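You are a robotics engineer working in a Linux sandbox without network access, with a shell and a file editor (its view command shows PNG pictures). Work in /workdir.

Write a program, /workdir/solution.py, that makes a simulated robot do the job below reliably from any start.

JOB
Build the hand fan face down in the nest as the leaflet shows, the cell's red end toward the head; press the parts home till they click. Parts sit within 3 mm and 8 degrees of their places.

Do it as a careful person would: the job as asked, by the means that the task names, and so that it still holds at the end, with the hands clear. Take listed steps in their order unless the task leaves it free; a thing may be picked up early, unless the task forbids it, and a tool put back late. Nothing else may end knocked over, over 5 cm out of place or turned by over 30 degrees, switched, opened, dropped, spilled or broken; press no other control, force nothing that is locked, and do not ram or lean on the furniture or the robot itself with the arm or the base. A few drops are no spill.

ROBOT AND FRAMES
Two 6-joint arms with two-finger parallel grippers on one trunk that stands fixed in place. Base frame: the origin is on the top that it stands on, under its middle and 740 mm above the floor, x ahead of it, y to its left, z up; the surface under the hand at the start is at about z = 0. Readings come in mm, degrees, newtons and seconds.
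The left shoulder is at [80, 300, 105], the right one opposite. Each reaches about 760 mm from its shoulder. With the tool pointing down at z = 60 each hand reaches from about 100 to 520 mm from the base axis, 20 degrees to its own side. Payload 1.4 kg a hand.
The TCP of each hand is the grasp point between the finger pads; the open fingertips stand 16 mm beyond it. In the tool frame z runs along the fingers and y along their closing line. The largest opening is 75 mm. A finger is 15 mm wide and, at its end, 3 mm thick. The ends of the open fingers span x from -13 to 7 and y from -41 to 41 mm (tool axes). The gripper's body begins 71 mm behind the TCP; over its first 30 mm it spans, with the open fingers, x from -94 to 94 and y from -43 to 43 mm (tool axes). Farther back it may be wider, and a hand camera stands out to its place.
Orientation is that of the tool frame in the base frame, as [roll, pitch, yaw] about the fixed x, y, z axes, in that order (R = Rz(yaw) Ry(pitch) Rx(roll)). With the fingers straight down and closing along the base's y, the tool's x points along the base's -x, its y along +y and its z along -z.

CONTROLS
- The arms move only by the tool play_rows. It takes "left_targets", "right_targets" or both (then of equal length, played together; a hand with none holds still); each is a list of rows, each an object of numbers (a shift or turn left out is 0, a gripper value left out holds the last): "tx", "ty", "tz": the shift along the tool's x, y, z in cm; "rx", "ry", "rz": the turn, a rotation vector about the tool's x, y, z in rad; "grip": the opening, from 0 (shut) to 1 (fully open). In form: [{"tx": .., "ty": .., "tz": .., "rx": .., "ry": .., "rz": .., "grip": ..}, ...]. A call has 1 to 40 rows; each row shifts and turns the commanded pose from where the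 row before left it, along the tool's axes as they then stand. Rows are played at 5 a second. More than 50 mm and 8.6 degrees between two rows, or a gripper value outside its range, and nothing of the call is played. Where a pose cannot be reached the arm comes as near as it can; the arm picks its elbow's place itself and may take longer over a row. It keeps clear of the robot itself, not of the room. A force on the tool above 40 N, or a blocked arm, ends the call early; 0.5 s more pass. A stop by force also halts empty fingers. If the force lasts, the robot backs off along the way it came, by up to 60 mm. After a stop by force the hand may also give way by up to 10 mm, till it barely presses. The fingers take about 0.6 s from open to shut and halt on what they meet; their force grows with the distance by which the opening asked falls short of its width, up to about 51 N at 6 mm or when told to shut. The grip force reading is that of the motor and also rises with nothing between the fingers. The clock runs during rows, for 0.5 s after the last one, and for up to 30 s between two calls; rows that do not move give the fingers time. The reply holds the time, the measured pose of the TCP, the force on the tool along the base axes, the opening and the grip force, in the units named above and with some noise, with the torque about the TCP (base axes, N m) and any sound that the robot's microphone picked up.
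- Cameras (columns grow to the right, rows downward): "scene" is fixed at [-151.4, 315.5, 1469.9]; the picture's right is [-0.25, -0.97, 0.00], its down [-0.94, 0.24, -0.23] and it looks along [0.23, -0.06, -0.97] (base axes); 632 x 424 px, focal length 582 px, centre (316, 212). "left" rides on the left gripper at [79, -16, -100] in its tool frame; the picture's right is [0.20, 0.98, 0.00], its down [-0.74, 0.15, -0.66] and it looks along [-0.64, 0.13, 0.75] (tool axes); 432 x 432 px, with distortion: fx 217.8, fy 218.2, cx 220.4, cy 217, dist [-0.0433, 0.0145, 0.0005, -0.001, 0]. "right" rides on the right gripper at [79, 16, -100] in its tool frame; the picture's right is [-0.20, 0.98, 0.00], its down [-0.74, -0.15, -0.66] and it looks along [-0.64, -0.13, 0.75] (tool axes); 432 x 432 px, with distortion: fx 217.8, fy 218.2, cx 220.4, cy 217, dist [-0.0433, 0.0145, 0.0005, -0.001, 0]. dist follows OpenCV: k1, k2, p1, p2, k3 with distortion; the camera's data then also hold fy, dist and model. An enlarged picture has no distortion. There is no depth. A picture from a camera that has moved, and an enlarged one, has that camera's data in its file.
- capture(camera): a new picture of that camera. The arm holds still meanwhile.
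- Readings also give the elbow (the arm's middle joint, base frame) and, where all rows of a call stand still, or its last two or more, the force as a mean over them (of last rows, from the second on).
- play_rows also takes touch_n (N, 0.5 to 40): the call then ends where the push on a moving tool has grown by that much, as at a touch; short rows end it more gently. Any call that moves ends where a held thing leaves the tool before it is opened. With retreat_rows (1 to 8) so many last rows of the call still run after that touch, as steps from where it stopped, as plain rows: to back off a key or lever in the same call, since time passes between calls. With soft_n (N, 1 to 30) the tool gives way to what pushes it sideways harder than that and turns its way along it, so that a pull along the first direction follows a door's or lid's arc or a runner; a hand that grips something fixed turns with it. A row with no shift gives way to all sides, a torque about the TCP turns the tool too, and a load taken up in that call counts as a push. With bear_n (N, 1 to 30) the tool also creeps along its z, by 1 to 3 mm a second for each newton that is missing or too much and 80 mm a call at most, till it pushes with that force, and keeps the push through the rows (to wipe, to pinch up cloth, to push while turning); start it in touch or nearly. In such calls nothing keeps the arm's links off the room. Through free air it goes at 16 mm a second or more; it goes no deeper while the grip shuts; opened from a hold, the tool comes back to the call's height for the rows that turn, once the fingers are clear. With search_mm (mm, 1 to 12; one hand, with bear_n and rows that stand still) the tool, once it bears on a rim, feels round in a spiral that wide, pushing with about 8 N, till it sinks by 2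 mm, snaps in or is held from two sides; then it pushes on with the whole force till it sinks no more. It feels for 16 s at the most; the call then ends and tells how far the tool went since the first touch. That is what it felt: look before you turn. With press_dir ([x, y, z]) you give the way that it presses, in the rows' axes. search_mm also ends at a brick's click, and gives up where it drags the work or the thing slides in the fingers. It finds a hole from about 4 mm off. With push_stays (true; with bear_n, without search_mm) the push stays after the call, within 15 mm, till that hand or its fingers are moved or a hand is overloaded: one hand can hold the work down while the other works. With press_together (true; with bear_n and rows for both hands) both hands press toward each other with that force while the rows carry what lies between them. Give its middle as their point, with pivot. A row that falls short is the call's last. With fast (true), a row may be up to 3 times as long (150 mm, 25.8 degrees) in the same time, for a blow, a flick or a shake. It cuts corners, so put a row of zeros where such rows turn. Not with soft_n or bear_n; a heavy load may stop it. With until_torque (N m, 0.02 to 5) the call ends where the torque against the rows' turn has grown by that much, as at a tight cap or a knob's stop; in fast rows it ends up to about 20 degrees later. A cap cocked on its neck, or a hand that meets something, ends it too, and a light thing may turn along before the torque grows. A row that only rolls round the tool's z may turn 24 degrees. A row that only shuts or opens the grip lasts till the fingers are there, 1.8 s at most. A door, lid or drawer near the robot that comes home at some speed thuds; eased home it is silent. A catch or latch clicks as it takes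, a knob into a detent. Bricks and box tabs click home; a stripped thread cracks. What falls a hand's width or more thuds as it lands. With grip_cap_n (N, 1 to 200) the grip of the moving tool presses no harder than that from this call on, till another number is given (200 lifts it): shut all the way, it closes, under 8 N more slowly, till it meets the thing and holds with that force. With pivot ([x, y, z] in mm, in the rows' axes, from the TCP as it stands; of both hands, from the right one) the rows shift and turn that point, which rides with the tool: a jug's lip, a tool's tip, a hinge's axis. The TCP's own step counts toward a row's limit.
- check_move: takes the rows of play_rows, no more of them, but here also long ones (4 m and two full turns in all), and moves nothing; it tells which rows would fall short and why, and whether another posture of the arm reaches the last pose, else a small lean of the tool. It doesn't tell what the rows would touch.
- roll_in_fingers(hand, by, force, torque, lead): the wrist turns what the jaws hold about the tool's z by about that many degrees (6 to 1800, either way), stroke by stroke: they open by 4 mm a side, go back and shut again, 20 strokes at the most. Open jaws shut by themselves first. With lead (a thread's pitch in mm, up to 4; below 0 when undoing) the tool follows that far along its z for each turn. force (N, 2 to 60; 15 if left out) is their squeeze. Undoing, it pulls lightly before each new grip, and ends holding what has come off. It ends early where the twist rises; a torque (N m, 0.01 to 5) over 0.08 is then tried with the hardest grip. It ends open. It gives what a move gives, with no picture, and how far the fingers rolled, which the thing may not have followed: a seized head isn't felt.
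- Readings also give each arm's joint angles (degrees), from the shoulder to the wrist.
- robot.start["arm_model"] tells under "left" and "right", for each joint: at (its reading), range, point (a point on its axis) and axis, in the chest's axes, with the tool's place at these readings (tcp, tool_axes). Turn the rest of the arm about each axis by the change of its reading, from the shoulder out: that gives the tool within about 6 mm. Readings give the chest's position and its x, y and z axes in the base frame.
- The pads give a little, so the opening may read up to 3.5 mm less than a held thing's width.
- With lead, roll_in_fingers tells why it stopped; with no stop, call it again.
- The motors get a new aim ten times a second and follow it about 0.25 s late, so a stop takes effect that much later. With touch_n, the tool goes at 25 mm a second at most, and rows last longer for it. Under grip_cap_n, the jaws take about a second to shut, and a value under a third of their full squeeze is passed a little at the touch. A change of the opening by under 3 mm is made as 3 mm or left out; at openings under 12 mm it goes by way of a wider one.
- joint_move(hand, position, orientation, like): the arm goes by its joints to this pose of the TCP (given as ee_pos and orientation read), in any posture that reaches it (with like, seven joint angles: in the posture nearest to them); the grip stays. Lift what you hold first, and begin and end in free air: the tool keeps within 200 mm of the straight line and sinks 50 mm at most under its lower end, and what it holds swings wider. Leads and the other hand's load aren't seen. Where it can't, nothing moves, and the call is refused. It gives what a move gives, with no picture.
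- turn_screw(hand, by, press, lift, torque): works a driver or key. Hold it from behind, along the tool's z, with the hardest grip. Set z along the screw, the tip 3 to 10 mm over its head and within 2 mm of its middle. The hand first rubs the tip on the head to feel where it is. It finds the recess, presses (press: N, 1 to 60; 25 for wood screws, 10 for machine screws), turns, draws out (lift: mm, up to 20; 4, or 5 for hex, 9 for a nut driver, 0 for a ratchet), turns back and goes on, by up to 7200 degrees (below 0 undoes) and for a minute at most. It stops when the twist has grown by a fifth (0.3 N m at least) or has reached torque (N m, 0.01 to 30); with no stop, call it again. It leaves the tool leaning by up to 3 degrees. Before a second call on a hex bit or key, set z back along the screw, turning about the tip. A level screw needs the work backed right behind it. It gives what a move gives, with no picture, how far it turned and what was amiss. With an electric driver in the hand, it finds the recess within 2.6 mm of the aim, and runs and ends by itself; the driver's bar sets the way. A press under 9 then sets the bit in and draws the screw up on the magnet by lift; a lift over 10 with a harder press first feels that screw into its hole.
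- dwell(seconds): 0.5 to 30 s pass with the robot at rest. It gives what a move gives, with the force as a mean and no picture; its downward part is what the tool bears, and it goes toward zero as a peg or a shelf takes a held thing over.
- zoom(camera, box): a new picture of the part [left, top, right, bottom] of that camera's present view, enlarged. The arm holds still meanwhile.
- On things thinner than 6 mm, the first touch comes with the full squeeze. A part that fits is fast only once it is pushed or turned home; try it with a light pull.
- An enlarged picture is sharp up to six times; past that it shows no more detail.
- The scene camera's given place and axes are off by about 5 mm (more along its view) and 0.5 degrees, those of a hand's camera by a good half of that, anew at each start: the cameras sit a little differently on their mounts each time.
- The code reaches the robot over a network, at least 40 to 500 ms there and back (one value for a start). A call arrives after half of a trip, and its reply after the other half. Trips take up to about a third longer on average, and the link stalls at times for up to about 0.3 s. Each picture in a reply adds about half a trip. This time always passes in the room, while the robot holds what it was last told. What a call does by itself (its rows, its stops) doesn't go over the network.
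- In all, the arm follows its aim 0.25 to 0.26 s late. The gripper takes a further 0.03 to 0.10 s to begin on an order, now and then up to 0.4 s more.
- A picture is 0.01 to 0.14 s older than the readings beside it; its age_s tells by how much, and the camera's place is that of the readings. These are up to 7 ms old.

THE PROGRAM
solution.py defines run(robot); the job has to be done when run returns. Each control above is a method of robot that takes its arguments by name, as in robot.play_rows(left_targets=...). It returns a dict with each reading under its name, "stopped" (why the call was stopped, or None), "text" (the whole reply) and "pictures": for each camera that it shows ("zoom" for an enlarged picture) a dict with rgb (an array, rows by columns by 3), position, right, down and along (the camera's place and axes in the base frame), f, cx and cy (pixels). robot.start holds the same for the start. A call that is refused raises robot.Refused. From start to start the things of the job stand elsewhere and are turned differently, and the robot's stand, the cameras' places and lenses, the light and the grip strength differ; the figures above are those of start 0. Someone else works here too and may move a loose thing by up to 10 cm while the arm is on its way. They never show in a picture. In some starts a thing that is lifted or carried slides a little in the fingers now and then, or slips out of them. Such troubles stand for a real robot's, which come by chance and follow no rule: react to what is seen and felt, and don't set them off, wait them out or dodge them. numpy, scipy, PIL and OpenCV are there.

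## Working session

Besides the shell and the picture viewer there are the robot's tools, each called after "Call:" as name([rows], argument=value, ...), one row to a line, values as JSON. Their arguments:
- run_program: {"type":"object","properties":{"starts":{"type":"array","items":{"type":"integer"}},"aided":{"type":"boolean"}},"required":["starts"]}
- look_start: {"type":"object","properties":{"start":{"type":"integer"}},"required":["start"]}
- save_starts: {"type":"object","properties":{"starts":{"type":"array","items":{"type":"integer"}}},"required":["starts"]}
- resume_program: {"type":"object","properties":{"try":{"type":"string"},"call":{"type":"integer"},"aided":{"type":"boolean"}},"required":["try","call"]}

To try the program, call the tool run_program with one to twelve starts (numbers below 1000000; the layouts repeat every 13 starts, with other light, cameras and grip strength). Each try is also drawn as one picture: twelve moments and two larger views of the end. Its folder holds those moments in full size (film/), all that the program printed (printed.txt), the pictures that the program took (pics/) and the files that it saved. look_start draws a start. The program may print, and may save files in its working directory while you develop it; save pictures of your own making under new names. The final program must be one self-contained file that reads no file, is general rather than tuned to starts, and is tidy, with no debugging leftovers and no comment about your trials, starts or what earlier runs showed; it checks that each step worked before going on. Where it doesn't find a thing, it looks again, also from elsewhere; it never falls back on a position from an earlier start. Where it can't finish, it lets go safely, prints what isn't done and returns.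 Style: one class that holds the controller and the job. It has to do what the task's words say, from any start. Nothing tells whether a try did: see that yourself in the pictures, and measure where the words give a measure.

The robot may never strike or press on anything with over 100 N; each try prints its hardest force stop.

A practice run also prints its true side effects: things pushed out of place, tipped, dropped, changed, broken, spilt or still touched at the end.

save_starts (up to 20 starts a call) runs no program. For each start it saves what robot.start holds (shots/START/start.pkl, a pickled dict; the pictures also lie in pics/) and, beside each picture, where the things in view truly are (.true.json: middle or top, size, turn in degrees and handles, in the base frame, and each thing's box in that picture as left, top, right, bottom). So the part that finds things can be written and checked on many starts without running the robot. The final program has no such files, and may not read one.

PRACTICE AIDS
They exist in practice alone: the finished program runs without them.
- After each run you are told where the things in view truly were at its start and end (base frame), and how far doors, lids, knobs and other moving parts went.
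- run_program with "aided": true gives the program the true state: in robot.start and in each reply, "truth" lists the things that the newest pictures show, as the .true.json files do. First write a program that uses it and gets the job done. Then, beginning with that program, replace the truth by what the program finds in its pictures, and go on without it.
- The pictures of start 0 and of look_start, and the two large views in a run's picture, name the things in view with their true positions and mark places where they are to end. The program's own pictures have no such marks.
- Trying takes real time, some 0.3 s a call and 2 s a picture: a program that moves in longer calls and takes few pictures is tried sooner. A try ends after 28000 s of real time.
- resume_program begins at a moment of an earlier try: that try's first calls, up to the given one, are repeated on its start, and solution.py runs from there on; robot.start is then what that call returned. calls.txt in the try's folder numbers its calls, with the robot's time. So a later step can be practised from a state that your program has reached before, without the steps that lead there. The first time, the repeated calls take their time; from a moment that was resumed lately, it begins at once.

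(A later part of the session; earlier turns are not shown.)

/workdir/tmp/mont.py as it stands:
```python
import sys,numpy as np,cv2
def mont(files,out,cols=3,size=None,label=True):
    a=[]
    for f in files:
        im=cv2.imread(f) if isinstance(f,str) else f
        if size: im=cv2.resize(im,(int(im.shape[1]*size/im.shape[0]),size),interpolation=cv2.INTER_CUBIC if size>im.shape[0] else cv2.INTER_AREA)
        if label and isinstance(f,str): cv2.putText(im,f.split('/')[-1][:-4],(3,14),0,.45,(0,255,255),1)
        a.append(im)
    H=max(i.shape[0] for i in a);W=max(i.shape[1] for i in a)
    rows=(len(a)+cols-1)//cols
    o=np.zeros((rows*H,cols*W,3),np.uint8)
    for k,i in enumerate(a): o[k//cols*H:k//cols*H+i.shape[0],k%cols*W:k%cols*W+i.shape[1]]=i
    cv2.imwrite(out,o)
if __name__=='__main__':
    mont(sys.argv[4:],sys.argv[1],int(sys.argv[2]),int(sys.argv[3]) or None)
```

```bash
cd /workdir && python3 dev/sm.py runs/036_* | sed -E 's/\[[^]]*\]//g' | sed -E 's/(<<[^>]*>> )\1+/\1+ /g'
```

```text
## runs/036_start13  t 1141 cpu 97
ready@51: | surveyed@114: | housing@147: Dl L0 | tile@175: Dl L5 | sink@215: Dl L1* P19 | Rl Dl L1 ASKEW <<the fingers missed the motor>> <<the motor is not to be seen>> + !!Stopped: DEV LIMIT
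## runs/036_start14  t 548 cpu 56
ready@51: | surveyed@110: | housing@141: Dr L-0 | tile@168: Dr L5 | sink@208: Dr L1* P24 | Rr nosight <<the motor is no longer where it was>> <<no grasp reaches the motor>> + !!Stopped: no grasp reaches the motor. !!Not built in: motor, rotor, frame, driver board, cell, cell clamp, wire loop, back shell, grille, trim ring.
## runs/036_start15  t 2164 cpu 152
ready@51: | surveyed@105: | housing@159: Rl Dl L0 | tile@281: Dl L6 L6 L6 L6 L6 L6 ASKEW | sink@323: Dl L1* P14 | motor@403: Rl SLID Rl Dl L1 ASKEW* P19 | rotor@450: Dl L1* P14 | frame@516: Rl Dl L-0* P19 | board@557: Dl L1* P14 | cell@616: Rl Dl L5* P9 | clamp@652: Dl SLID L1* P14 | Dl SLID L4 L6 L4 L5 L5 L5 <<there is no room to set the wire loop down>> L-3 <<the wire loop is not in its seat>> Dl SLID L-1 ASKEW P24 ASKEW <<the wire loop slipped out of the fingers>> Dl L2 ASKEW <<the fingers missed the wire loop>> !!Stopped: DEV LIMIT
## runs/036_start16  t 1720 cpu 132
ready@51: | surveyed@112: | housing@165: Dr <<the fingers missed the front housing>> Dr L0 | tile@208: Dr L6 L5 | sink@250: Dr L1* P19 | motor@329: Rl Rr nosight <<the motor is no longer where it was>> Rr Dr L1 ASKEW* P19 | rotor@368: Dr L0* P14 | frame@420: Dr L-0* P19 | board@533: Dr L2 ASKEW P24 P29 P29 L3* P14 | cell@602: Dr L10 L10 L10 L5* P9 | clamp@657: Dr L-0 P24* P29 | loop@718: Dr L1 P24* P29 | shell@769: Dr L-1* P24 | grille@797: Dr L-1 | ring@839: Dr L1* P24 | !!The fan is built.
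## runs/036_start17  t 2167 cpu 140
ready@51: | surveyed@106: | housing@166: Rl Dl L0 | tile@196: Dl L5 | sink@241: Dl L1* P14 | motor@422: Rl Rl Dl L4 L-0 ASKEW L10 SLID L3 ASKEW SLID L2 ASKEW* P14 | rotor@509: Dl L5 L5 L6 L1* P14 | frame@570: Dl L-1* P19 | board@612: Dl L1 ASKEW* P19 | cell@677: Rr Dl L4* P9 | clamp@746: Rr SLID Dl L-2* P14 | loop@807: Dl L2 P24* P24 | shell@882: Dl L0 P24 P29* P24 | grille@916: Dl L-1 | ring@1002: Dl L2 ASKEW L1* P19 | !!The fan is built.
## runs/036_start18  t 1133 cpu 83
ready@51: | surveyed@108: | housing@139: Dl L-0 | tile@164: Dl L4 | sink@200: Dl L1* P19 | motor@289: Rl Rr Dl L1 ASKEW* P19 | rotor@334: Dl L1 ASKEW* P19 | frame@393: Rl Dl L-0* P19 | Dl SLID L6 SLID L8 L7 L7 L8 L8 {#490  heard: pop} SLID Dl L2 <<the driver board is not in its seat>> !!Stopped: DEV LIMIT
## runs/036_start19  t 1243 cpu 83
ready@51: | surveyed@106: | housing@139: Dl L-0 | tile@162: Dl L5 | sink@203: Dl L1* P14 | motor@263: Rl(0.22) Dl L1 ASKEW* P19 | rotor@304: Dl L1* P14 | frame@356: Dl L0* P24 | board@394: Dl L1* P14 | cell@438: Dl SLID L5* P9 | clamp@480: Dl L-0* P14 | Dl SLID L-8 <<the wire loop is not in its seat>> <<no grasp reaches the wire loop>> + !!Stopped: no grasp reaches the wire loop. !!Not built in: wire loop, back shell, grille, trim ring.
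## runs/036_start20  t 1729 cpu 125
ready@51: | surveyed@111: | housing@144: Dl L0 | tile@168: Dl L5 | sink@243: Dl L0 P24 P29* P24 | motor@318: Rl SLID Rl Dl L-0 ASKEW* P19 | rotor@357: Dl L1* P14 | frame@423: Rl Dl L-0* P24 | board@547: Dl L2 ASKEW P24 ASKEW P29 ASKEW P29 ASKEW L1* P14 | cell@641: Dl L10 L11 L10 L5* P9 | clamp@704: Rr Dl L-1* P14 | loop@758: Dl SLID L-1 P24* P29 | shell@824: Rl Dl L-1* P24 | grille@851: Dl L-1 | ring@893: Dl SLID L1* P24 | !!The fan is built.
## runs/036_start21 
!!Stopped: the nest is not to be seen. !!Not built in: front housing, cooler tile, heat sink, motor, rotor, frame, driver board, cell, cell clamp, wire loop, bac
## runs/036_start22  t 1118 cpu 94
ready@51: | surveyed@108: | housing@142: Dl L0 | tile@171: Dl L5 | sink@214: Dl L1* P14 | Rl Dl L1 ASKEW SLID L1 ASKEW L10 SLID L6 L6 SLID L1 ASKEW SLID SLID SLID L-1 ASKEW <<the fingers missed the motor>> <<the motor is not to be seen>> !!Stopped: DEV LIMIT
## runs/036_start23  t 805 cpu 80
ready@51: | surveyed@106: | housing@140: Dl L1 | tile@171: Dl SLID L5 | sink@219: Dl L1* P19 | Rl SLID Dl L1 ASKEW SLID L2 ASKEW L7 SLID <<the motor slipped out of the fingers>> <<no grasp reaches the motor>> + !!Stopped: no grasp reaches the motor. !!Not built in: motor, rotor, frame, driver board, cell, cell clamp, wire loop, back shell, grille, trim ring.
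## runs/036_start24  t 448 cpu 52
ready@51: | surveyed@105: | housing@134: Dl L1 | tile@165: Dl L5 | sink@201: Dl L1* P19 | <<no grasp reaches the motor>> + !!Stopped: no grasp reaches the motor. !!Not built in: motor, rotor, frame, driver board, cell, cell clamp, wire loop, back shell, grille, trim ring.
```

```bash
cd /workdir && cat src/b_vis.py | sed -n 1,296p
```

```text
def solid(meshes, plain=()):
    """Meshes joined into one shape, with the edges that a camera can see; those of plain meshes are left out."""
    marked, meshes = len(meshes), [*meshes, *plain]
    starts = np.cumsum([0] + [len(V) for V, _ in meshes])
    V = np.vstack([V for V, _ in meshes])
    F = np.vstack([F + s for (_, F), s in zip(meshes, starts)])
    a, b, c = V[F].transpose(1, 0, 2)
    normal = unit(np.cross(b - a, c - a))
    sides = np.sort(F[:, [0, 1, 1, 2, 2, 0]].reshape(-1, 2), axis=1)
    order = np.lexsort(sides.T)
    edges, beside = sides[order[::2]], order.reshape(-1, 2) // 3
    bend = np.abs((normal[beside[:, 0]] * normal[beside[:, 1]]).sum(1))
    keep = (bend < 0.99995) & (edges[:, 0] < starts[marked])
    return SimpleNamespace(V=V, F=F, normal=normal, edges=edges[keep], beside=beside[keep], sharp=bend[keep] < 0.93,
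                           gleam=0)


def joined(items):
    """One shape made of (shape, pose) pairs."""
    vertices, faces = (np.cumsum([0] + [len(getattr(shape, key)) for shape, _ in items]) for key in "VF")
    pieces = [(apply(T, s.V), s.F + v, s.normal @ T[:3, :3].T, s.edges + v, s.beside + f, s.sharp)
              for (s, T), v, f in zip(items, vertices, faces)]
    names = "V", "F", "normal", "edges", "beside", "sharp"
    return SimpleNamespace(gleam=0, **{name: np.concatenate(piece) for name, piece in zip(names, zip(*pieces))})


def facing(shape, eye):
    return ((eye - shape.V[shape.F[:, 0]]) * shape.normal).sum(1) > 0


def hides(shape, eye, points):
    """Which of the points lie behind the shape as seen from the eye."""
    a, b, c = (shape.V[shape.F[facing(shape, eye)]] - eye).transpose(1, 0, 2)
    volume = (a * np.cross(b, c)).sum(1)[:, None]
    rays = (points - eye).astype(np.float32)
    u, v, w = (rays @ (np.cross(p, q) / volume).T.astype(np.float32) for p, q in ((b, c), (c, a), (a, b)))
    beyond = 1 + 0.25 / np.linalg.norm(rays, axis=1, keepdims=True)
    return ((np.minimum(np.minimum(u, v), w) > 0) & (u + v + w > beyond)).any(1)


def outline(shape, eye, count):
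    """Evenly spread points on the visible edges, as edge numbers and shares of their length."""
    front = facing(shape, eye)[shape.beside]
    seen = np.flatnonzero((front[:, 0] != front[:, 1]) | (shape.sharp & front[:, 0]))
    a, b = shape.V[shape.edges[seen]].transpose(1, 0, 2)
    length = np.linalg.norm(np.cross(b - a, unit(a - eye)), axis=1) + 1e-6
    ends = np.cumsum(length)
    marks = (np.arange(count) + 0.5) * ends[-1] / count
    k = np.searchsorted(ends, marks)
    edge, share = seen[k], 1 - (ends[k] - marks) / length[k]
    free = ~hides(shape, eye, on_edges(shape, edge, share)[0])
    return edge[free], share[free]


def on_edges(shape, edge, share):
    a, b = shape.V[shape.edges[edge]].transpose(1, 0, 2)
    return a + share[:, None] * (b - a), unit(b - a)


# ---------------------------------------------------------------- pictures


def camera_pose(picture):
    axes = np.c_[picture["right"], picture["down"], picture["along"]]
    return pose(picture["position"], Rotation.from_matrix(axes).as_matrix())


def as_view(picture, T):
    """A picture without distortion, taken from the camera pose T."""
    rgb = picture["rgb"]
    return SimpleNamespace(T=T, rgb=rgb, f=picture["f"], c=np.array([picture["cx"], picture["cy"]]) - 0.5,
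                           size=np.array(rgb.shape[1::-1]), screens=[], responses={}, ignored=np.zeros(rgb.shape[:2], np.float32),
                          
                           smooth=cv2.GaussianBlur(rgb.astype(np.float32), (0, 0), 0.7))


def project(view, points):
    X = apply(inv(view.T), points)
    return view.c + view.f * X[..., :2] / np.maximum(X[..., 2:], 1)


def inside(view, uv, margin=3):
    return ((uv > margin) & (uv < view.size - 1 - margin)).all(-1)


def ground(view, uv, height=0):
    """Where the rays through these pixels meet a level plane."""
    rays = np.insert((np.asarray(uv) - view.c) / view.f, 2, 1, axis=-1) @ view.T[:3, :3].T
    return view.T[:3, 3] + rays * (height - view.T[2, 3]) / np.minimum(rays[..., 2:], -1e-3)


def sample(image, uv):
    uv = np.float32(uv)
    return cv2.remap(image, uv[..., 0], uv[..., 1], cv2.INTER_LINEAR, borderMode=cv2.BORDER_REPLICATE)


def pixels_per_mm(view, point):
    return view.f / max(apply(inv(view.T), point)[2], 1)


def unscreened(view, X, screens=()):
    """Which points are in the picture and behind none of the (shape, pose) screens."""
    uv = project(view, X).clip(-9, 9999)
    keep = inside(view, uv) & (sample(view.ignored, uv[None])[0] < 0.5 if len(X) else True)
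    for screen, S in [*view.screens, *screens]:
        keep[keep] = ~hides(screen, apply(inv(S), view.T[:3, 3]), apply(inv(S), X[keep]))
    return keep


def visible(view, shape, T, screens, count):
    edge, share = outline(shape, apply(inv(T), view.T[:3, 3]), count)
    keep = unscreened(view, apply(T, on_edges(shape, edge, share)[0]), screens)
    return edge[keep], share[keep]


def silhouette(view, shape, T):
    """Mask of the pixels that the shape covers."""
    mask = np.zeros(view.size[::-1], np.uint8)
    corners = apply(T, shape.V)[shape.F[facing(shape, apply(inv(T), view.T[:3, 3]))]]
    corners = corners[(apply(inv(view.T), corners)[..., 2] > 5).all(1)]
    for triangle in np.rint(project(view, corners)).astype(np.int32):
        cv2.fillConvexPoly(mask, triangle, 1)
    return mask


def ignoring(view, things):
    """The view with the edges of these (shape, pose) pairs left out of all fits."""
    ignored = np.zeros_like(view.ignored)
    for shape, T in things:
        X = apply(T, on_edges(shape, *visible(view, shape, T, (), 5000))[0])
        for u, v in np.rint(project(view, X)).astype(int):
            cv2.circle(ignored, (u, v), 2, 1, -1)
    return SimpleNamespace(**{**vars(view), "ignored": ignored, "responses": {}})


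def green(view, clearly=0.07):
    r, g, b = view.smooth.transpose(2, 0, 1)
    return ((g - r) / (g + r + 10) > clearly) & (g > 0.95 * b)


def screened(view):
    """Mask of the pixels that the view's own hand covers."""
    mask = np.zeros(view.size[::-1], np.uint8)
    for shape, T in view.screens:
        mask |= silhouette(view, shape, T)
    return mask


def red(r, g, b):
    return r - max(g, b) > 0.1 * (r + g + b + 30)


def pale(r, g, b):
    return min(r, g, b) > 85


def tinted(view, part, T):
    """Whether a part at T shows the colour that marks it."""
    if part.tint is None:
        return True
    test, *points = part.tint
    colours = sample(view.smooth, project(view, apply(T, points))[None])[0]
    return sum(test(*colour) for colour in colours) > len(points) / 2


def lines(view, X, along):
    """Pixels of edge points and the normals of the edges there."""
    uv = project(view, X)
    t = unit(project(view, X + 0.1 * along) - uv)
    return uv, np.stack([-t[..., 1], t[..., 0]], -1)


def match(view, uv, normal, spread, gleam):
    """Offset along the normal to the likeliest colour step for each edge point, and how much it counts.

    With a gleam (pixels) it seeks the middle of a bright line of that half width instead."""
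    reach = int(2.5 * (spread + gleam)) + 4
    s = np.arange(-reach, reach + 1)
    line = uv[:, None] + s[:, None] * normal[:, None]
    side = normal[:, None, ::-1] * [1.5, -1.5]
    colour = sum(sample(view.smooth, line + k * side) for k in (-1, 0, 1)) / 3
    if gleam:
        g = -0.5 * gleam ** 2 * ndimage.gaussian_filter1d(colour[..., 0], gleam, order=2, mode="nearest")[:, 1:-1]
    else:
        g = np.linalg.norm(colour[:, 2:] - colour[:, :-2], axis=2) / 2
    a, b, c = g[:, :-2], g[:, 1:-1], g[:, 2:]
    at = s[2:-2] + np.clip(0.5 * (a - c) / np.minimum(a - 2 * b + c, -1e-6), -0.5, 0.5)
    faint = np.minimum(2.5 + 0.045 * colour[:, 2:-2].mean(2), 8)
    weight = ((b > a) & (b >= c) & (b > 2)) * b / (b + faint) * np.exp(-0.5 * (at / spread) ** 2)
    best = np.arange(len(uv)), weight.argmax(1)
    return at[best], weight[best]


def slopes(view, X, normal, centre):
    """How far edge points move along their normals (pixels) for a shift and a turn about the centre."""
    Y = apply(inv(view.T), X)
    g = np.c_[normal, -(normal * Y[:, :2]).sum(1) / Y[:, 2]] * view.f / Y[:, 2:] @ view.T[:3, :3].T
    return np.c_[g, np.cross(X - centre, g)]


def responses(view, shrink):
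    """For eight directions, how clearly an edge of that direction passes each pixel of a smaller copy."""
    if shrink not in view.responses:
        small = cv2.resize(view.smooth, None, fx=1 / shrink, fy=1 / shrink, interpolation=cv2.INTER_AREA)
        gx, gy = (cv2.Sobel(small, cv2.CV_32F, *d, scale=1 / 8) for d in ((1, 0), (0, 1)))
        g = [np.linalg.norm(gx * np.float32(np.cos(a)) + gy * np.float32(np.sin(a)), axis=2)
             for a in np.arange(8) * np.pi / 8]
        heed = 1 - 0.7 * cv2.resize(view.ignored, small.shape[1::-1], interpolation=cv2.INTER_AREA)
        view.responses[shrink] = [cv2.GaussianBlur(heed * (g[k] - g[k - 4]).clip(0) / (g[k] + 6), (0, 0), 0.8)
                                  for k in range(8)]
    return view.responses[shrink]


def search(view, shape, poses, radius, cell, screens=(), keep=4):
    """The best fitting few of the poses, each shifted level by up to the radius."""
    scale = pixels_per_mm(view, poses[0][:3, 3])
    shrink = max(1, round(cell * scale))
    n = int(min(radius * scale / shrink + 1, 150))
    maps = [cv2.copyMakeBorder(m, n, n, n, n, cv2.BORDER_CONSTANT, value=float(m.mean()))
            for m in responses(view, shrink)]
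    found = []
    for T in poses:
        X, along = on_edges(shape, *visible(view, shape, T, screens, 350))
        if len(X) < 15:
            continue
        X = apply(T, X)
        uv, normal = lines(view, X, along @ T[:3, :3].T)
        kinds = np.round(np.arctan2(normal[:, 1], normal[:, 0]) * 8 / np.pi).astype(int) % 8
        cells = np.clip((uv + 0.5) / shrink, 0, np.array(maps[0].shape[::-1]) - 2 * n - 1).astype(int)
        score = sum(maps[k][v:v + 2 * n + 1, u:u + 2 * n + 1] for k, (u, v) in zip(kinds, cells)) / (len(X) + 10)
        middle = X.mean(0)
        for _ in range(2):
            _, best, _, at = cv2.minMaxLoc(score)
            cv2.circle(score, at, 3, 0, -1)
            shift = ground(view, project(view, middle) + (np.array(at) - n) * shrink, middle[2]) - middle
            found.append((best, pose(shift) @ T))
    return [T for _, T in sorted(found, key=lambda f: -f[0])[:keep]]


def spread_of(sigma, axes=np.eye(4)):
    """Covariance for deviations given in mm and degrees along and about the axes of a pose."""
    R = np.kron(np.eye(2), axes[:3, :3])
    return R @ np.diag(np.r_[sigma[:3], np.radians(sigma[3:])] ** 2) @ R.T


def fit(sights, T, sigma, reach, screens=(), expected=None, count=700, bloom=0.05):
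    """Pose that lays each (view, shape) pair's edges on its picture, from up to reach (mm) off.

    It is held to the expected pose by sigma. Edges may all lie wide or narrow by the bloom (mm), so size alone
    does not settle the distance. Gives the pose T, its covariance (spread), the share of the edges that were met,
    and as gain the length of edge that was met beyond chance."""
    expected = T if expected is None else expected
    firm = np.linalg.inv(spread_of(sigma) if np.ndim(sigma) == 1 else sigma)
    view, shape = sights[0]
    widest = max(reach * pixels_per_mm(view, apply(T, shape.V.mean(0))), 2)
    for spread in np.geomspace(widest, 1.2, 2 + int(np.log(widest / 1.2) / 0.5)):
        marks = [(view, shape, *on_edges(shape, *visible(view, shape, T, screens, count))) for view, shape in sights]
        marks = [m for m in marks if len(m[2]) > 5]
        if not marks:
            return SimpleNamespace(T=T, met=0.0, gain=0.0, spread=np.linalg.inv(firm))
        for _ in range(3):
            H, b, met, gain = np.pad(firm, (0, 1)), np.append(firm @ offset(T, expected), 0), [], 0
            H[6, 6] = (bloom + 0.2 * sights[0][1].gleam) ** -2
            for view, shape, X, along in marks:
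                X, scale = apply(T, X), pixels_per_mm(view, T[:3, 3])
                uv, normal = lines(view, X, along @ T[:3, :3].T)
                away, weight = match(view, uv, normal, spread, shape.gleam * scale)
                J, arms = slopes(view, X, normal, T[:3, 3]), X - X.mean(0)
                J = np.c_[J, (J[:, :3] * arms).sum(1) / np.linalg.norm(arms, axis=1).mean()]
                met.append(weight)
                gain += (weight - 0.25).sum() * np.median(np.linalg.norm(np.diff(uv, axis=0), axis=1)) / scale
                weight = weight / (spread ** 2 + 2 * away ** 2) * 250 / count
                H += J.T @ (J * weight[:, None])
                b += J.T @ (away * weight)
            T = nudged(T, np.linalg.solve(H, b)[:6])
    met = np.concatenate(met)
    return SimpleNamespace(T=T, met=met.sum() / (len(met) + 10), gain=gain, spread=np.linalg.inv(H)[:6, :6])


def best_fit(view, shape, guesses, *args, **more):
    """The best of the fits that begin at the guesses."""
    fits = [fit([(view, shape)], T, *args, **more) for T in guesses]
    return max(fits, key=lambda f: f.gain, default=SimpleNamespace(T=None, met=0.0, gain=-np.inf))


def likelier(usual, unusual):
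    """The usual fit, unless the unusual one explains the picture clearly better."""
    return unusual if unusual.met > 0.4 and unusual.gain > 1.2 * max(usual.gain, 0) + 3 else usual


def at_height(view, part, T, height):
    """The pose T moved along the line of sight till it has the given height."""
    ray = apply(T, part.middle) - view.T[:3, 3]
    return pose(ray * (height - T[2, 3]) / ray[2]) @ T
```

```bash
cd /workdir && ls runs/036_start19/ runs/036_start19/ov | head -80; cat dev/devlib.py; cat dev/off.py
```

```text
runs/036_start19/:
calls.txt
cp_0051_ready.pk
cp_0106_surveyed.pk
cp_0121_over_front_housing.pk
cp_0139_built_front_housing.pk
cp_0149_over_cooler_tile.pk
cp_0162_built_cooler_tile.pk
cp_0177_over_heat_sink.pk
cp_0203_built_heat_sink.pk
cp_0233_over_motor.pk
cp_0263_built_motor.pk
cp_0280_over_rotor.pk
cp_0304_built_rotor.pk
cp_0318_over_frame.pk
cp_0356_built_frame.pk
cp_0366_over_driver_board.pk
cp_0394_built_driver_board.pk
cp_0408_over_cell.pk
cp_0438_built_cell.pk
cp_0452_over_cell_clamp.pk
cp_0480_built_cell_clamp.pk
cp_0494_over_wire_loop.pk
cp_0510_trouble.pk
cp_0514_trouble.pk
film
film.png
log.txt
my
ov
pics
printed.txt
solution.py

runs/036_start19/ov:
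0122_hover_front_housing.jpg
0124_hover_front_housing.jpg
0133_lowered_front_housing.jpg
0139_placed_front_housing.jpg
0150_hover_cooler_tile.jpg
0152_hover_cooler_tile.jpg
0156_lowered_cooler_tile.jpg
0162_placed_cooler_tile.jpg
0178_hover_heat_sink.jpg
0180_hover_heat_sink.jpg
0187_lowered_heat_sink.jpg
0193_placed_heat_sink.jpg
0234_hover_motor.jpg
0236_hover_motor.jpg
0248_lowered_motor.jpg
0254_placed_motor.jpg
0281_hover_rotor.jpg
0283_hover_rotor.jpg
0290_lowered_rotor.jpg
0296_placed_rotor.jpg
0319_hover_frame.jpg
0321_hover_frame.jpg
0330_hover_frame.jpg
0337_lowered_frame.jpg
0343_placed_frame.jpg
0367_hover_driver_board.jpg
0369_hover_driver_board.jpg
0378_lowered_driver_board.jpg
0384_placed_driver_board.jpg
0409_hover_cell.jpg
0411_hover_cell.jpg
0425_lowered_cell.jpg
0431_placed_cell.jpg
0453_hover_cell_clamp.jpg
0455_hover_cell_clamp.jpg
0465_lowered_cell_clamp.jpg
0471_placed_cell_clamp.jpg
0495_hover_wire_loop.jpg
0497_hover_wire_loop.jpg
0504_lowered_wire_loop.jpg
0510_placed_wire_loop.jpg


import json, os, pickle, time, re, sys
np.set_printoptions(precision=2,suppress=True,linewidth=170)
NAMES={'front housing':'front housing','ceramic cooler tile':'cooler tile','round grille':'grille','copper heat sink':'heat sink','small motor':'motor','small rotor':'rotor','bare frame':'frame','driver board':'driver board','banded cell':'cell','cell clamp':'cell clamp','wire loop':'wire loop','open back shell':'back shell','trim ring':'trim ring','parts pallet':'pallet'}
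def save(name,view,**extra):
    os.makedirs('my',exist_ok=True)
    cv2.imwrite(f'my/{name}.png',view.rgb[...,::-1])
    json.dump(dict(f=view.f,cx=view.c[0]+.5,cy=view.c[1]+.5,cam=view.T)|extra,open(f'my/{name}.json','w'),default=lambda x:x.tolist())
def start_no(): return int(re.search(r'start(\d+)',os.getcwd()).group(1))
def truth():
    j=json.load(open(f'/workdir/shots/{start_no()%13}/pics/000_scene.true.json'));return {NAMES.get(t['name'],t['name']):t for t in j['things']}
_print=print
def print(*a,show=False):
    with open('log.txt','a') as f: _print(*[round(x,2) if isinstance(x,float) else x for x in a],file=f)
    if show: _print(*a)
class Counted:
    pics,most=0,90
    def __init__(s,r,n=0): s.r,s.n,s.start,s.Refused=r,n,r.start,r.Refused
    def __getattr__(s,k):
        f=getattr(s.r,k)
        def g(**kw):
            s.n+=1;s.pics+=k=='zoom'
            if s.pics>s.most: print('Stopped: DEV LIMIT');raise SystemExit
            return f(**kw)
        return g
def keep(self,view,name,**extra):
    if view.screens: extra|=dict(hand=view.screens[0][1],w=min(self.arms,key=lambda a:np.linalg.norm(self.hand(a)[:3,3]-view.T[:3,3])).width)
    save('%04d_%s'%(self.robot.n,name.replace(' ','_')),view,**extra)
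def heard(self,reply,only=False):
    if only and 'heard' not in reply['text']: return
    odd=[l for l in reply['text'].split('\n') if l and not re.match(r'(time|left_|right_|chest|stops so far|\w+ joints allow)',l)]
    if odd or reply['stopped']: print('  #%d'%self.robot.n,reply['stopped'] or '',' | '.join(odd)[:260])
def checkpoint(self,name,way=None):
    if name.startswith(('built','surveyed','ready')): self.robot.pics=0
    d={k:v for k,v in self.__dict__.items() if k not in('robot','maps','no_mat','mast','parts','things','assembly')}
    d['way']=way;d['notes']={n:{k:v for k,v in vars(p).items() if k in('score','near','fell')} for n,p in self.things.items()}
    d['arms']=[SimpleNamespace(**vars(A)|dict(load=A.load and SimpleNamespace(**vars(A.load)|dict(part=SimpleNamespace(name=A.load.part.name),arm=None)))) for A in self.arms];d['nest_sights']=[]
    pickle.dump((self.robot.n,d,self.robot.start),open('cp_%04d_%s.pk'%(self.robot.n,name.replace(' ','_')),'wb'));print('== checkpoint',self.robot.n,name,'t %.0f cpu %.0f'%(time.time()-T0,time.process_time()))
def drawn(self,view,items,name):
    im=cv2.resize(view.rgb[...,::-1],None,fx=1.5,fy=1.5,interpolation=cv2.INTER_CUBIC)
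    for k,(sh,T) in enumerate(items):
        e,s=visible(view,sh,T,[i for i in items if i[0] is not sh],[1500,400][k>0])
        for p in (project(view,apply(T,on_edges(sh,e,s)[0]))+.5)*1.5-.5: cv2.circle(im,tuple(np.int32(p*16)),12,[(0,255,255),(0,0,255)][k>0],-1,cv2.LINE_AA,4)
    os.makedirs('ov',exist_ok=True);cv2.imwrite('ov/%04d_%s.jpg'%(self.robot.n,name.replace(' ','_')),im)
FanBuilder.drawn=drawn
T0=time.time()
FanBuilder.keep,FanBuilder.heard,FanBuilder.checkpoint=keep,heard,checkpoint
def restore(robot,path):
    n,d,start=pickle.load(open(path,'rb'));R=Counted(robot,n);R.start=start;J=FanBuilder(R);J.__dict__.update(d)
    for n,p in J.things.items(): vars(p).update(J.notes[n])
    for A in J.arms:
        if A.load: A.load.part=J.things[A.load.part.name];A.load.arm=A
    J.assembly=joined([(nest() if k=='nest' else J.things[k].shape,T) for k,T in J.built.items()]);J.remap();return J
def second_opinion(self,load,seat,nest):
    arm,part=load.arm,load.part
    view=self.look_at_load(load,20);P=self.hand(arm)@load.pose
    self.keep(view,'lowered '+part.name,seat=seat,nest=nest,part=P)
    nest2,seat2=self.seat_in(view,part,load.seat,[(part.shape,P)])
    f=fit([(view,part.shape)],P,spread_of((.3,.2,.5,.5,1,1),self.hand(arm)),.6,[(self.assembly,nest2)],bloom=.1)
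    self.drawn(view,[(self.assembly,nest2),(part.shape,f.T)],'lowered '+part.name)
    H=inv(pose(R=self.hand(arm)[:3,:3]@DOWN[:3,:3]))[:3,:3]
    print('  visual gap',H@(f.T[:3,3]-seat2[:3,3]),'encoder',H@(P[:3,3]-seat[:3,3]),'yaw %.1f'%heading(inv(seat2)@f.T),f.met)
FanBuilder.second_opinion=second_opinion
# offline access to a checkpoint: J=off(path)
import glob,types
exec(''.join(open(f).read() for f in sorted(glob.glob('/workdir/src/[a-y]_*.py')))+open('/workdir/dev/devlib.py').read())
print=_print
def off(path):
    n,d,start=pickle.load(open(path,'rb'))
    return restore(types.SimpleNamespace(start=start,Refused=Exception),path)
def myview(png):
    j=json.load(open(png[:-4]+'.json'));v=as_view(dict(rgb=cv2.imread(png)[...,::-1],f=j['f'],cx=j['cx'],cy=j['cy']),np.array(j['cam']))
    if 'hand' in j: v.screens=[(gripper(j['w'],1.0),np.array(j['hand']))]
    v.j={k:np.array(x) for k,x in j.items()};return v
```

```bash
cd /workdir && for s in 19 22; do awk '/checkpoint [0-9]+ built heat sink/{f=1} /built motor/{f=0} f' runs/036_start$s/log.txt | grep -v settle | cut -c1-200 | head -70; echo; done
```

```text
== checkpoint 203 built heat sink t 506 cpu 49
plan motor left relay 0.22 31
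  sight [-0.44 -0.19 -0.08  0.42 -0.11 -0.01] 0.63 r 105.83 free z 0.18
  grip 13.8 15 off [0.05 0.34 0.29] [0.26 0.13 0.51]
  in hand [-1.93 -0.01 -0.29 -0.03  0.25 -0.11] 0.65 35.93 0.64 34.33 
  in hand [ 0.01  0.08 -0.02  0.05 -0.02 -0.2 ] 0.73 42.96 0.74 43.35 
plan motor left direct 0.99 0
  sight [-3.79  0.34 -0.2   0.07 -0.2  -1.25] 0.66 r 296.19 free z 0.06
  grip 13.7 15 off [ 0.17 -0.13 -0.13] [ 0.26 -0.24  0.07]
  in hand [-0.52  0.08 -0.1   0.46  0.06  0.15] 0.67 37.6 0.68 38.01 
== checkpoint 233 over motor t 579 cpu 52
  in hand [ 0.04 -0.01  0.03 -0.15  0.17  0.  ] 0.65 35.41 0.69 38.82 
  nest [ 0.8  -0.55  0.4   0.07 -0.1  -0.03] 0.46
  work [-0.13 -0.13  0.03 -0.01 -0.   -0.25] 0.51
  in hand [ 0.02  0.01  0.01 -0.05  0.13  0.  ] 0.65 35.4 0.67 37.92 
  nest [ 0.82 -0.95  0.37  0.03 -0.08 -0.08] 0.45
  work [-0.08 -0.09  0.01 -0.01 -0.   -0.3 ] 0.52
  start [0.52 0.72 8.72] dipped [0.06 0.52 4.97]
  slid [-0.39  0.21  0.83]
  lowered [0.01 0.22 0.73] [0.  0.2 2. ]
  nest [ 0.28 -0.37  0.55 -0.03 -0.05 -0.05] 0.49
  work [-0.03 -0.01  0.01 -0.01 -0.01 -0.31] 0.5
  visual gap [ 0.18 -0.23  0.51] encoder [-0.63  0.13  0.54] yaw 0.2 0.54
  nest [ 0.01 -0.08  0.58  0.02 -0.04 -0.05] 0.48
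  work [-0.06 -0.03  0.03 -0.01 -0.01 -0.39] 0.53
  placed [-2.12 -0.73  6.12  0.47 -1.88 -1.01] 0.6 28.62 0.6 49.21 ASKEW
  #261  heard: snap
  push 19 [-0.06 -0.64 -6.07] [-1.7 -0.1 17.5]

== checkpoint 214 built heat sink t 473 cpu 47
plan motor left relay 0.62 31
  sight [-0.95  0.43  1.3   0.08  0.18  0.23] 0.65 r 253.19 free z 2.93
  grip 13.6 15 off [-0.13  0.44  0.62] [-0.12  0.54  0.12]
  in hand [ 0.25  0.16 -0.15 -0.03  0.31 -0.14] 0.63 35.06 0.66 37.95 
  in hand [ 0.01  0.07 -0.02  0.02 -0.   -0.07] 0.73 44.22 0.76 47.89 
plan motor left direct 0.99 0
  sight [-2.8   1.22 -0.09  0.06 -0.13 -1.73] 0.7 r 257.44 free z 0.28
  grip 13.6 15 off [ 0.8  -0.41  0.19] [ 0.6  -0.41  0.29]
  in hand [ 0.41  0.1   0.02 -0.58  0.15 -0.22] 0.72 45.4 0.71 44.45 
== checkpoint 243 over motor t 531 cpu 49
  in hand [-0.01  0.   -0.01 -0.05 -0.   -0.01] 0.7 43.14 0.7 43.19 
  nest [ 0.72 -0.61  0.5   0.07 -0.08  0.06] 0.5
  work [-0.06 -0.05  0.04 -0.02 -0.    0.02] 0.53
  in hand [-0.03  0.01 -0.03  0.01 -0.08 -0.  ] 0.68 41.04 0.71 43.96 
  nest [ 0.69 -0.5   0.58  0.04 -0.08  0.04] 0.49
  work [-0.05 -0.05  0.04 -0.02 -0.    0.02] 0.53
  start [ 0.45 -0.21  8.27] dipped [-0.47 -0.9   4.33]
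  slid [0.37 0.07 1.28]
  lowered [ 0.51 -0.15  0.97] [-0.4 -0.4  2.1]
  nest [ 1.2  -0.61  0.65 -0.06  0.02 -0.05] 0.48
  work [ 0.02 -0.06  0.03 -0.02 -0.01 -0.37] 0.5
  visual gap [ 0.27 -0.02  1.01] encoder [0.79 0.24 1.08] yaw 0.3 0.59
  nest [ 1.25 -0.25  0.84  0.02  0.03 -0.02] 0.51
  work [ 0.   -0.03  0.04 -0.02 -0.01 -0.43] 0.53
  placed [-2.49 -0.75  6.33 -1.39  0.06  0.03] 0.65 35.64 0.59 48.03 ASKEW
  grip 13.6 15 off [-0.03 -0.46 -0.15] [-0.23 -0.56 -0.16]
  in hand [-1.5   0.12  4.62  0.53  4.33 -0.21] 0.49 22.85 0.61 35.01 SLID
== checkpoint 267 over motor t 583 cpu 53
  in hand [ 0.02  0.02  0.02  0.08  0.13 -0.02] 0.66 39.65 0.73 47.15 
  nest [ 1.2  -0.68  0.7   0.09 -0.03  0.06] 0.52
  work [-0.05 -0.11  0.04 -0.02 -0.   -0.22] 0.53
  in hand [-0.04  0.02 -0.03  0.06 -0.13 -0.02] 0.69 42.35 0.73 46.33 
  nest [ 1.51 -0.65  0.99  0.08 -0.05  0.06] 0.51
  work [-0.05 -0.13  0.07 -0.02 -0.01 -0.22] 0.52
  start [ 0.86 -0.04  8.4 ] dipped [0.55 0.03 6.85]
  slid [-1.27 -0.42  2.46]
  lowered [-0.93 -0.7   1.15] [0.4 0.8 5.8]
  nest [ 1.42 -0.68  0.43 -0.02  0.02 -0.03] 0.48
  work [ 0.01 -0.04  0.01 -0.02 -0.01 -0.31] 0.5
  visual gap [-0.36 -0.22  1.53] encoder [-0.4  -0.22  1.05] yaw 0.2 0.52
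  nest [ 0.75 -1.01  0.74  0.    0.07 -0.02] 0.49
  work [ 0.   -0.03  0.04 -0.02 -0.01 -0.38] 0.52
  placed [-2.6  -0.99  6.97 -1.01 -1.02  1.53] 0.64 33.07 0.58 47.07 ASKEW
  grip 13.6 15 off [0.15 0.12 0.29] [-0.05  0.22  0.38]
  in hand [ 0.54 -0.28  0.18 -1.39  1.96  0.23] 0.66 39.6 0.66 39.83 
== checkpoint 298 over motor t 642 cpu 57
  in hand [ 0.02  0.01  0.01  0.02  0.06 -0.01] 0.65 38.45 0.75 48.62 
  nest [ 1.19 -0.39  0.47  0.02  0.04  0.07] 0.52
  work [ 0.   -0.12  0.04 -0.02 -0.01 -0.39] 0.53
  in hand [ 0.01  0.01  0.01 -0.04  0.05  0.  ] 0.64 38.2 0.74 47.76 
  nest [ 1.45 -0.7   0.52  0.01  0.04  0.08] 0.52
  work [ 0.01 -0.13  0.03 -0.02 -0.01 -0.36] 0.54
  start [-0.32  0.08 10.25] dipped [-0.35 -0.22 10.  ]
  slid [-0.63  0.19  9.99]
  lowered [-0.63  0.19  9.99] [-0.6  0.6 18.1]
  nest [ 1.52 -1.03 -0.26  0.01  0.04  0.01] 0.49
  work [ 0.04 -0.1  -0.02 -0.02  0.   -0.32] 0.51
  visual gap [ 0.23 -0.01 10.98] encoder [ 0.26 -0.14  9.94] yaw -0.1 0.61
  in hand [-2.96  0.46  4.44  0.32 -0.2  -0.03] 0.56 29.55 0.73 46.51 SLID
  nest [ 2.06 -1.18 -0.1  -0.02  0.07  0.04] 0.52
  work [ 0.06 -0.13 -0.01 -0.02  0.   -0.41] 0.54
  in hand [-0.03 -0.   -0.02  0.03 -0.01 -0.01] 0.74 47.3 0.74 47.68 
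  nest [ 1.74 -0.45 -0.18 -0.03  0.03 -0.05] 0.52
  work [ 0.03 -0.08 -0.01 -0.02  0.   -0.35] 0.54
  start [2.02 0.21 6.99] dipped [ 1.96 -0.16  6.47]
  slid [ 1.77 -0.05  6.04]
  lowered [ 1.77 -0.05  6.04] [ 0.5  0.2 16.7]
  nest [ 1.04 -0.38 -0.32 -0.04  0.02 -0.04] 0.48
  work [ 0.03 -0.08 -0.02 -0.02  0.   -0.38] 0.49
```

```bash
cd /workdir && python3 tmp/mont.py tmp/m.png 3 620 runs/036_start19/ov/0236_hover_motor.jpg runs/036_start19/ov/0248_lowered_motor.jpg runs/036_start19/ov/0254_placed_motor.jpg runs/036_start19/my/0254_placed_motor.png $(ls runs/036_start22/ov/*placed_motor.jpg | head -1) $(ls runs/036_start22/my/*placed_motor.png | head -1)
```

```text
(no output)
```

View /workdir/tmp/m.png

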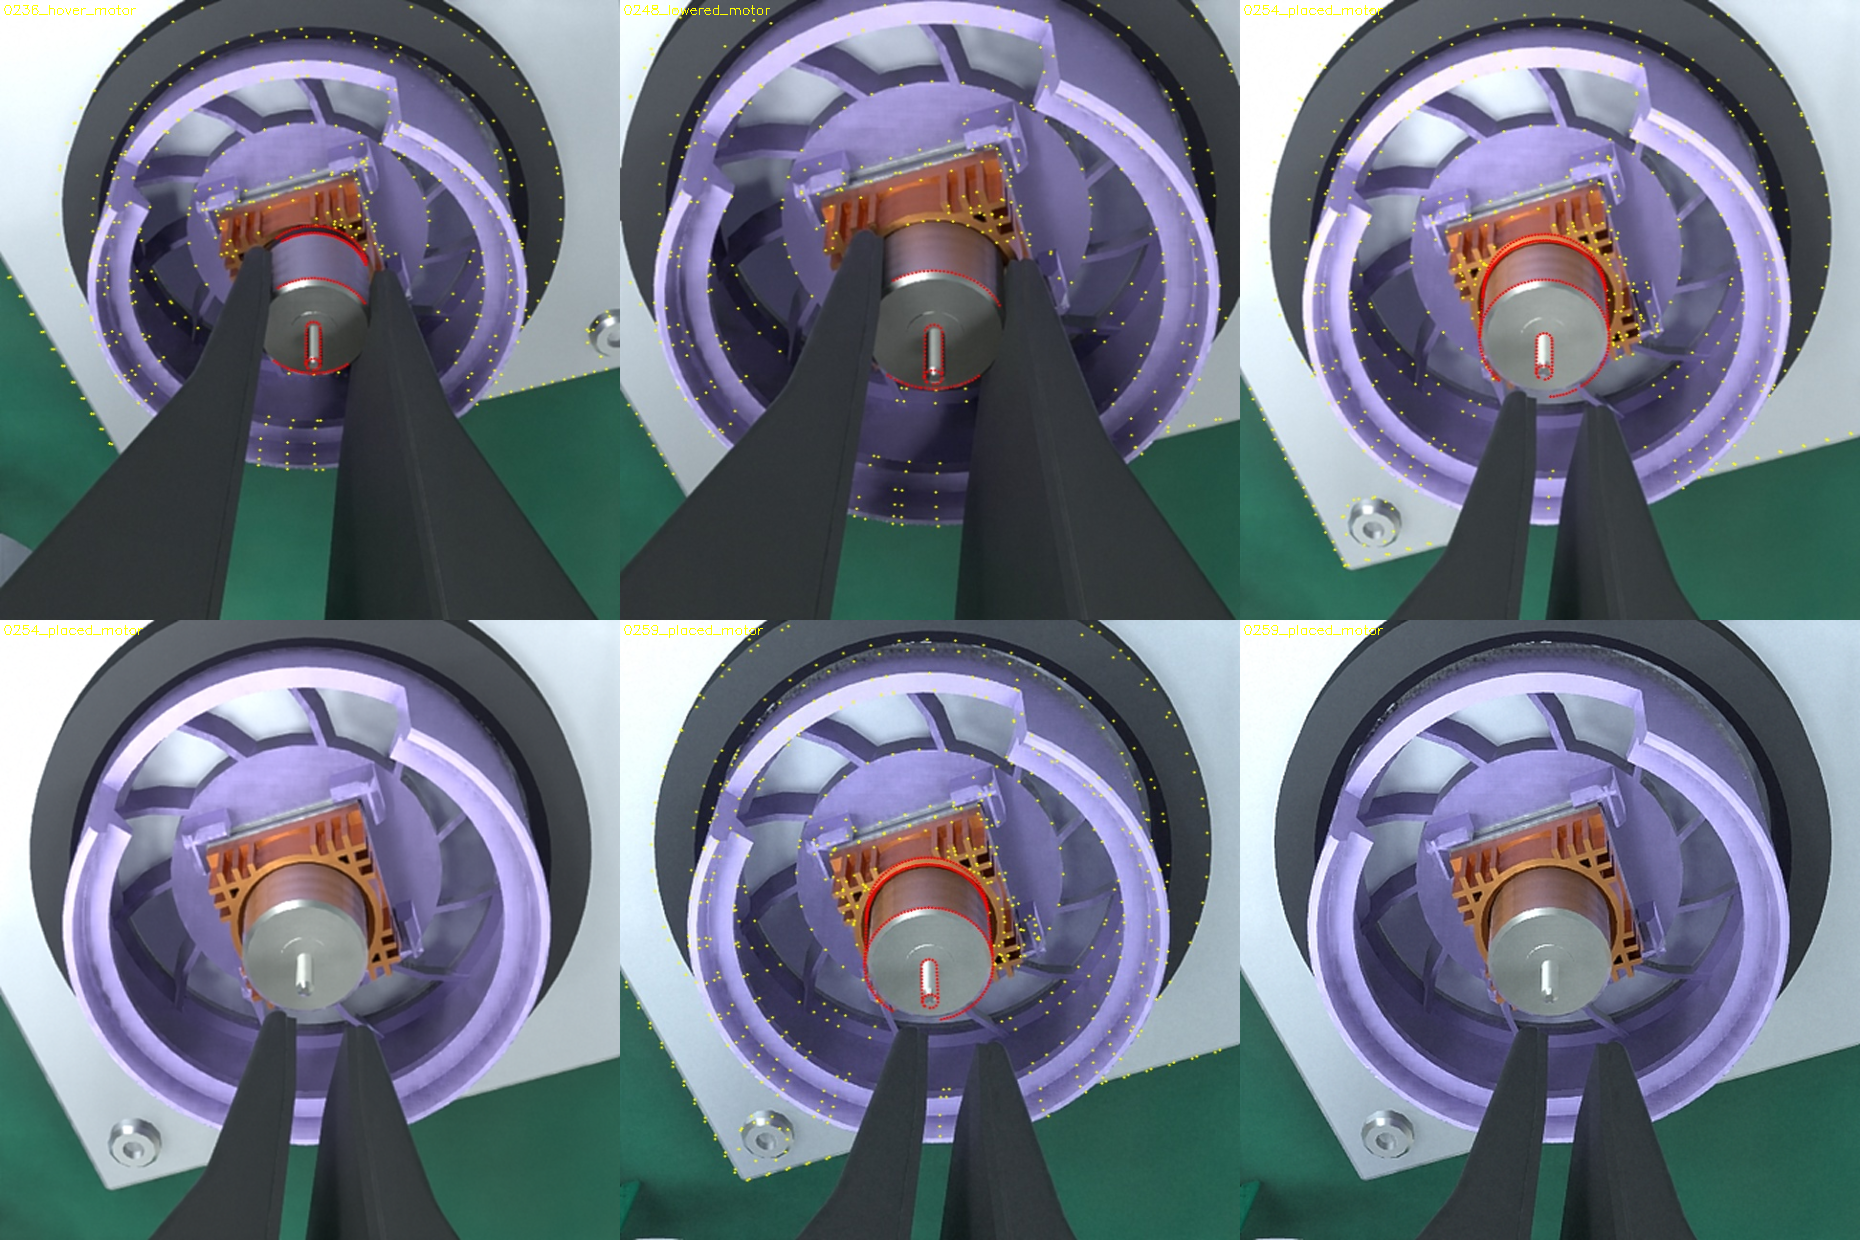

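```bash
cd /workdir && cat > dev/seg.sh <<'E'
#!/bin/bash
# seg.sh run from_regex to_regex [n]
awk -v a="$2" -v b="$3" '$0~a{f=1;next} f&&$0~b{exit} f' runs/$1/log.txt | grep -v -e settle -e '^  nest' -e '^  work' | cut -c1-190 | head -${4:-60}
E
chmod +x dev/seg.sh; for s in 19 15 20 16 17; do echo "#### $s"; dev/seg.sh 036_start$s "built cell clamp" "built wire loop" 22; done
```

```text
#### 19
plan wire loop left direct 0.94 0
  sight [ 1.35  0.53 -0.13 -0.15 -0.04 -0.29] 0.61 r 205.35 free z -1.65
  grip 27.2 28.6 off [ 0.34 -0.26  0.07] [ 0.33 -0.15  0.08]
  in hand [-0.61 -0.18  0.    0.82  0.28  0.11] 0.37 20.55 0.37 19.23 
== checkpoint 494 over wire loop t 1197 cpu 77
  in hand [0. 0. 0. 0. 0. 0.] 0.31 10.13 0.34 21.74 
  in hand [-5.21  1.32  7.95 -2.31 -7.11 -0.07] 0.35 16.81 0.42 33.14 SLID
  start [0.57 0.74 6.19] dipped [-0.81 -0.71  1.35]
  lowered [-3.6  -2.84 -7.64] [-2.1  0.3 -0.2]
  visual gap [-1.28  3.51 -8.29] encoder [-2.18  3.81 -8.  ] yaw -0.2 0.17
  placed [ 0.17 -0.05 -1.94 -0.59 -0.25  0.78] 0.05 -36.21 0.24 -2.02 
TROUBLE the wire loop is not in its seat
== checkpoint 510 trouble t 1233 cpu 81
doubt [194.81 173.47   8.  ] 50
  blob [165.96 173.06   8.  ] 12.4
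    wire loop 0.64 0.99 1.00 z0.0
found wire loop [171.32 171.83   0.  ] -96 2.13
TROUBLE no grasp reaches the wire loop
== checkpoint 514 trouble t 1242 cpu 82
TROUBLE no grasp reaches the wire loop
== checkpoint 514 trouble t 1242 cpu 82
TROUBLE no grasp reaches the wire loop
#### 15
plan wire loop left direct 0.72 15
  sight [-1.5   1.08  0.07 -0.14  0.3  -0.01] 0.61 r 140.93 free z 1.0
  grip 27.4 28.6 off [ 0.57  0.07 -0.54] [ 0.47 -0.23 -0.54]
  in hand [ 1.73 -0.89 -2.73  1.99  4.27  2.84] 0.38 23.71 0.45 36.75 SLID
== checkpoint 665 over wire loop t 1560 cpu 94
  in hand [ 0.02  0.11 -0.04  0.05 -0.12  0.16] 0.39 25.1 0.35 18.24 
  in hand [-0.03  0.05 -0.04 -0.03 -0.12  0.17] 0.42 30.97 0.46 37.17 
  start [0.53 0.47 6.67] dipped [ 0.76 -1.23  5.11]
  slid [ 0.58 -2.    4.15]
  lowered [ 0.58 -2.    4.15] [ 0.2  1.9 11.5]
  visual gap [-4.6   0.41  3.23] encoder [-2.91 -0.27  3.6 ] yaw 0.0 0.42
  in hand [ 0.07  0.04  0.03 -0.07 -0.01  0.1 ] 0.42 31.04 0.39 25.24 
  in hand [ 0.01  0.01  0.   -0.05  0.01  0.13] 0.44 35.19 0.45 37.37 
  start [0.55 1.15 6.12] dipped [0.3  1.21 5.88]
  slid [0.64 0.29 5.58]
  lowered [0.64 0.29 5.58] [ 1.7  0.2 11.6]
  visual gap [-0.77  0.08  5.69] encoder [-0.99 -0.71  5.29] yaw 0.4 0.41
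  in hand [-0.03  0.   -0.02 -0.07  0.    0.02] 0.43 33.55 0.45 36.82 
  in hand [-0.01  0.   -0.01 -0.02 -0.06 -0.03] 0.44 34.86 0.44 35.32 
  start [0.32 0.8  5.7 ] dipped [-0.71 -0.1   4.28]
  slid [ 0.29 -2.19  4.02]
  lowered [ 0.29 -2.19  4.02] [-0.1  1.3 13.8]
#### 20
plan wire loop left direct 0.72 15
  sight [-1.01  0.76  0.17 -0.04  0.12 -0.25] 0.48 r 154.34 free z 3.66
  grip 27.4 28.6 off [-0.15  0.07  0.07] [-0.83  0.26 -0.83]
  in hand [-1.1   0.45  1.9  -3.09  9.85 -0.65] 0.26 2.76 0.41 23.9 SLID
== checkpoint 715 over wire loop t 1365 cpu 97
  in hand [ 0.   -0.04  0.01  0.    0.05  0.18] 0.44 27.7 0.32 14.28 
  in hand [-0.01 -0.01 -0.    0.01  0.    0.1 ] 0.46 31.03 0.36 20.96 
  start [0.51 0.94 6.3 ] dipped [-1.14 -1.15  0.94]
  lowered [-1.02  0.33 -1.3 ] [ 1.7 -0.3  2.6]
  visual gap [ 0.35  1.07 -1.33] encoder [ 0.49  0.84 -1.44] yaw -0.2 0.52
  placed [-0.25 -0.07 -0.31  0.19 -2.32 -1.54] 0.39 33.81 0.37 28.49 
  push 24 [ 0.5  -0.15 -1.99] [-0.2 -0.7 24. ]
  placed [-0.15  0.02  0.97 -0.14 -1.81 -1.94] 0.34 21.3 0.36 24.78 
  #756  heard: snap
  push 29 [-2.75  2.18 -5.22] [ 0.8  0.4 27.6]
#### 16
plan wire loop right direct 0.88 0
  sight [ 0.35  1.5  -0.09  0.02 -0.39 -0.6 ] 0.62 r 240.82 free z -1.43
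  grip 27.3 28.6 off [ 0.3  -0.47 -0.2 ] [ 0.59 -0.39 -0.05]
  in hand [ 0.29 -0.02  0.01 -0.17  0.58  0.52] 0.43 25.08 0.4 20.18 
== checkpoint 668 over wire loop t 1369 cpu 108
  in hand [-0.02  0.02 -0.01  0.08 -0.01 -0.09] 0.43 25.53 0.33 13.66 
  in hand [ 0.04 -0.02  0.02  0.05  0.01 -0.04] 0.47 30.64 0.43 32.2 
  start [-1.32  0.52  6.1 ] dipped [ 0.19 -0.72  2.16]
  slid [-0.45 -0.57  1.32]
  lowered [ 0.02 -0.17  1.01] [ 0.  -0.3  4.3]
  visual gap [ 0.35 -0.21  1.1 ] encoder [0.29 0.   1.11] yaw -0.8 0.47
  placed [-0.63  0.24  1.88  2.28 -2.97  1.08] 0.38 30.25 0.37 27.13 
  push 24 [-0.77 -1.78 -3.16] [-0.9 -0.6 21.3]
  placed [-0.57  0.2   1.36  1.12 -4.    0.33] 0.33 20.31 0.29 10.17 
  #716  heard: snap
  push 29 [-2.3  -3.05 -5.17] [ 0.4  0.1 27.7]
#### 17
plan wire loop left direct 0.93 0
  sight [ 1.4  -1.04 -0.11  0.11 -0.27  0.12] 0.61 r 235.59 free z -1.65
  grip 27.2 28.6 off [-0.02 -0.39 -0.14] [-0.02 -0.1  -0.03]
  in hand [-0.53 -0.15  0.   -0.36 -0.03  0.55] 0.41 26.8 0.39 20.44 
== checkpoint 756 over wire loop t 1614 cpu 102
  in hand [-0.05  0.03 -0.04  0.   -0.03 -0.23] 0.33 14.4 0.39 28.41 
  in hand [ 0.05  0.02  0.02 -0.03 -0.04  0.02] 0.36 18.05 0.37 20.16 
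  start [0.02 0.62 5.75] dipped [-0.14  0.06  2.84]
  slid [-0.09  0.81  2.58]
  lowered [0.37 0.54 1.86] [-0.1  0.   5.6]
  visual gap [0.43 0.25 1.61] encoder [ 0.46 -0.31  1.78] yaw -0.1 0.4
  placed [ 0.37  0.15  1.59  0.02 -0.89  0.11] 0.42 37.69 0.36 26.06 
  push 24 [ 0.29  0.56 -2.94] [-0.3 -0.2 25.1]
  placed [ 0.21  0.1   1.34  0.28 -2.02 -1.49] 0.36 24.65 0.31 14.77 
  #805  heard: snap
  push 24 [ 0.58  0.16 -3.59] [ 0.   1.1 24.7]
```

```bash
cd /workdir && ls runs/036_start19/my | tail -22; d=runs/036_start19; python3 tmp/mont.py tmp/m.png 3 620 $(ls $d/my/*sight_wire_loop.png | head -1) $(ls $d/my/*held_wire_loop.png|head -1) $d/ov/0495_hover_wire_loop.jpg $d/ov/0497_hover_wire_loop.jpg $d/ov/0504_lowered_wire_loop.jpg $d/ov/0510_placed_wire_loop.jpg
```

```text
0455_hover_cell_clamp.json
0455_hover_cell_clamp.png
0465_lowered_cell_clamp.json
0465_lowered_cell_clamp.png
0471_placed_cell_clamp.json
0471_placed_cell_clamp.png
0483_sight_wire_loop.json
0483_sight_wire_loop.png
0493_held_wire_loop.json
0493_held_wire_loop.png
0495_hover_wire_loop.json
0495_hover_wire_loop.png
0497_hover_wire_loop.json
0497_hover_wire_loop.png
0504_lowered_wire_loop.json
0504_lowered_wire_loop.png
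0510_placed_wire_loop.json
0510_placed_wire_loop.png
0513_wide.json
0513_wide.png
0514_blob.json
0514_blob.png
```

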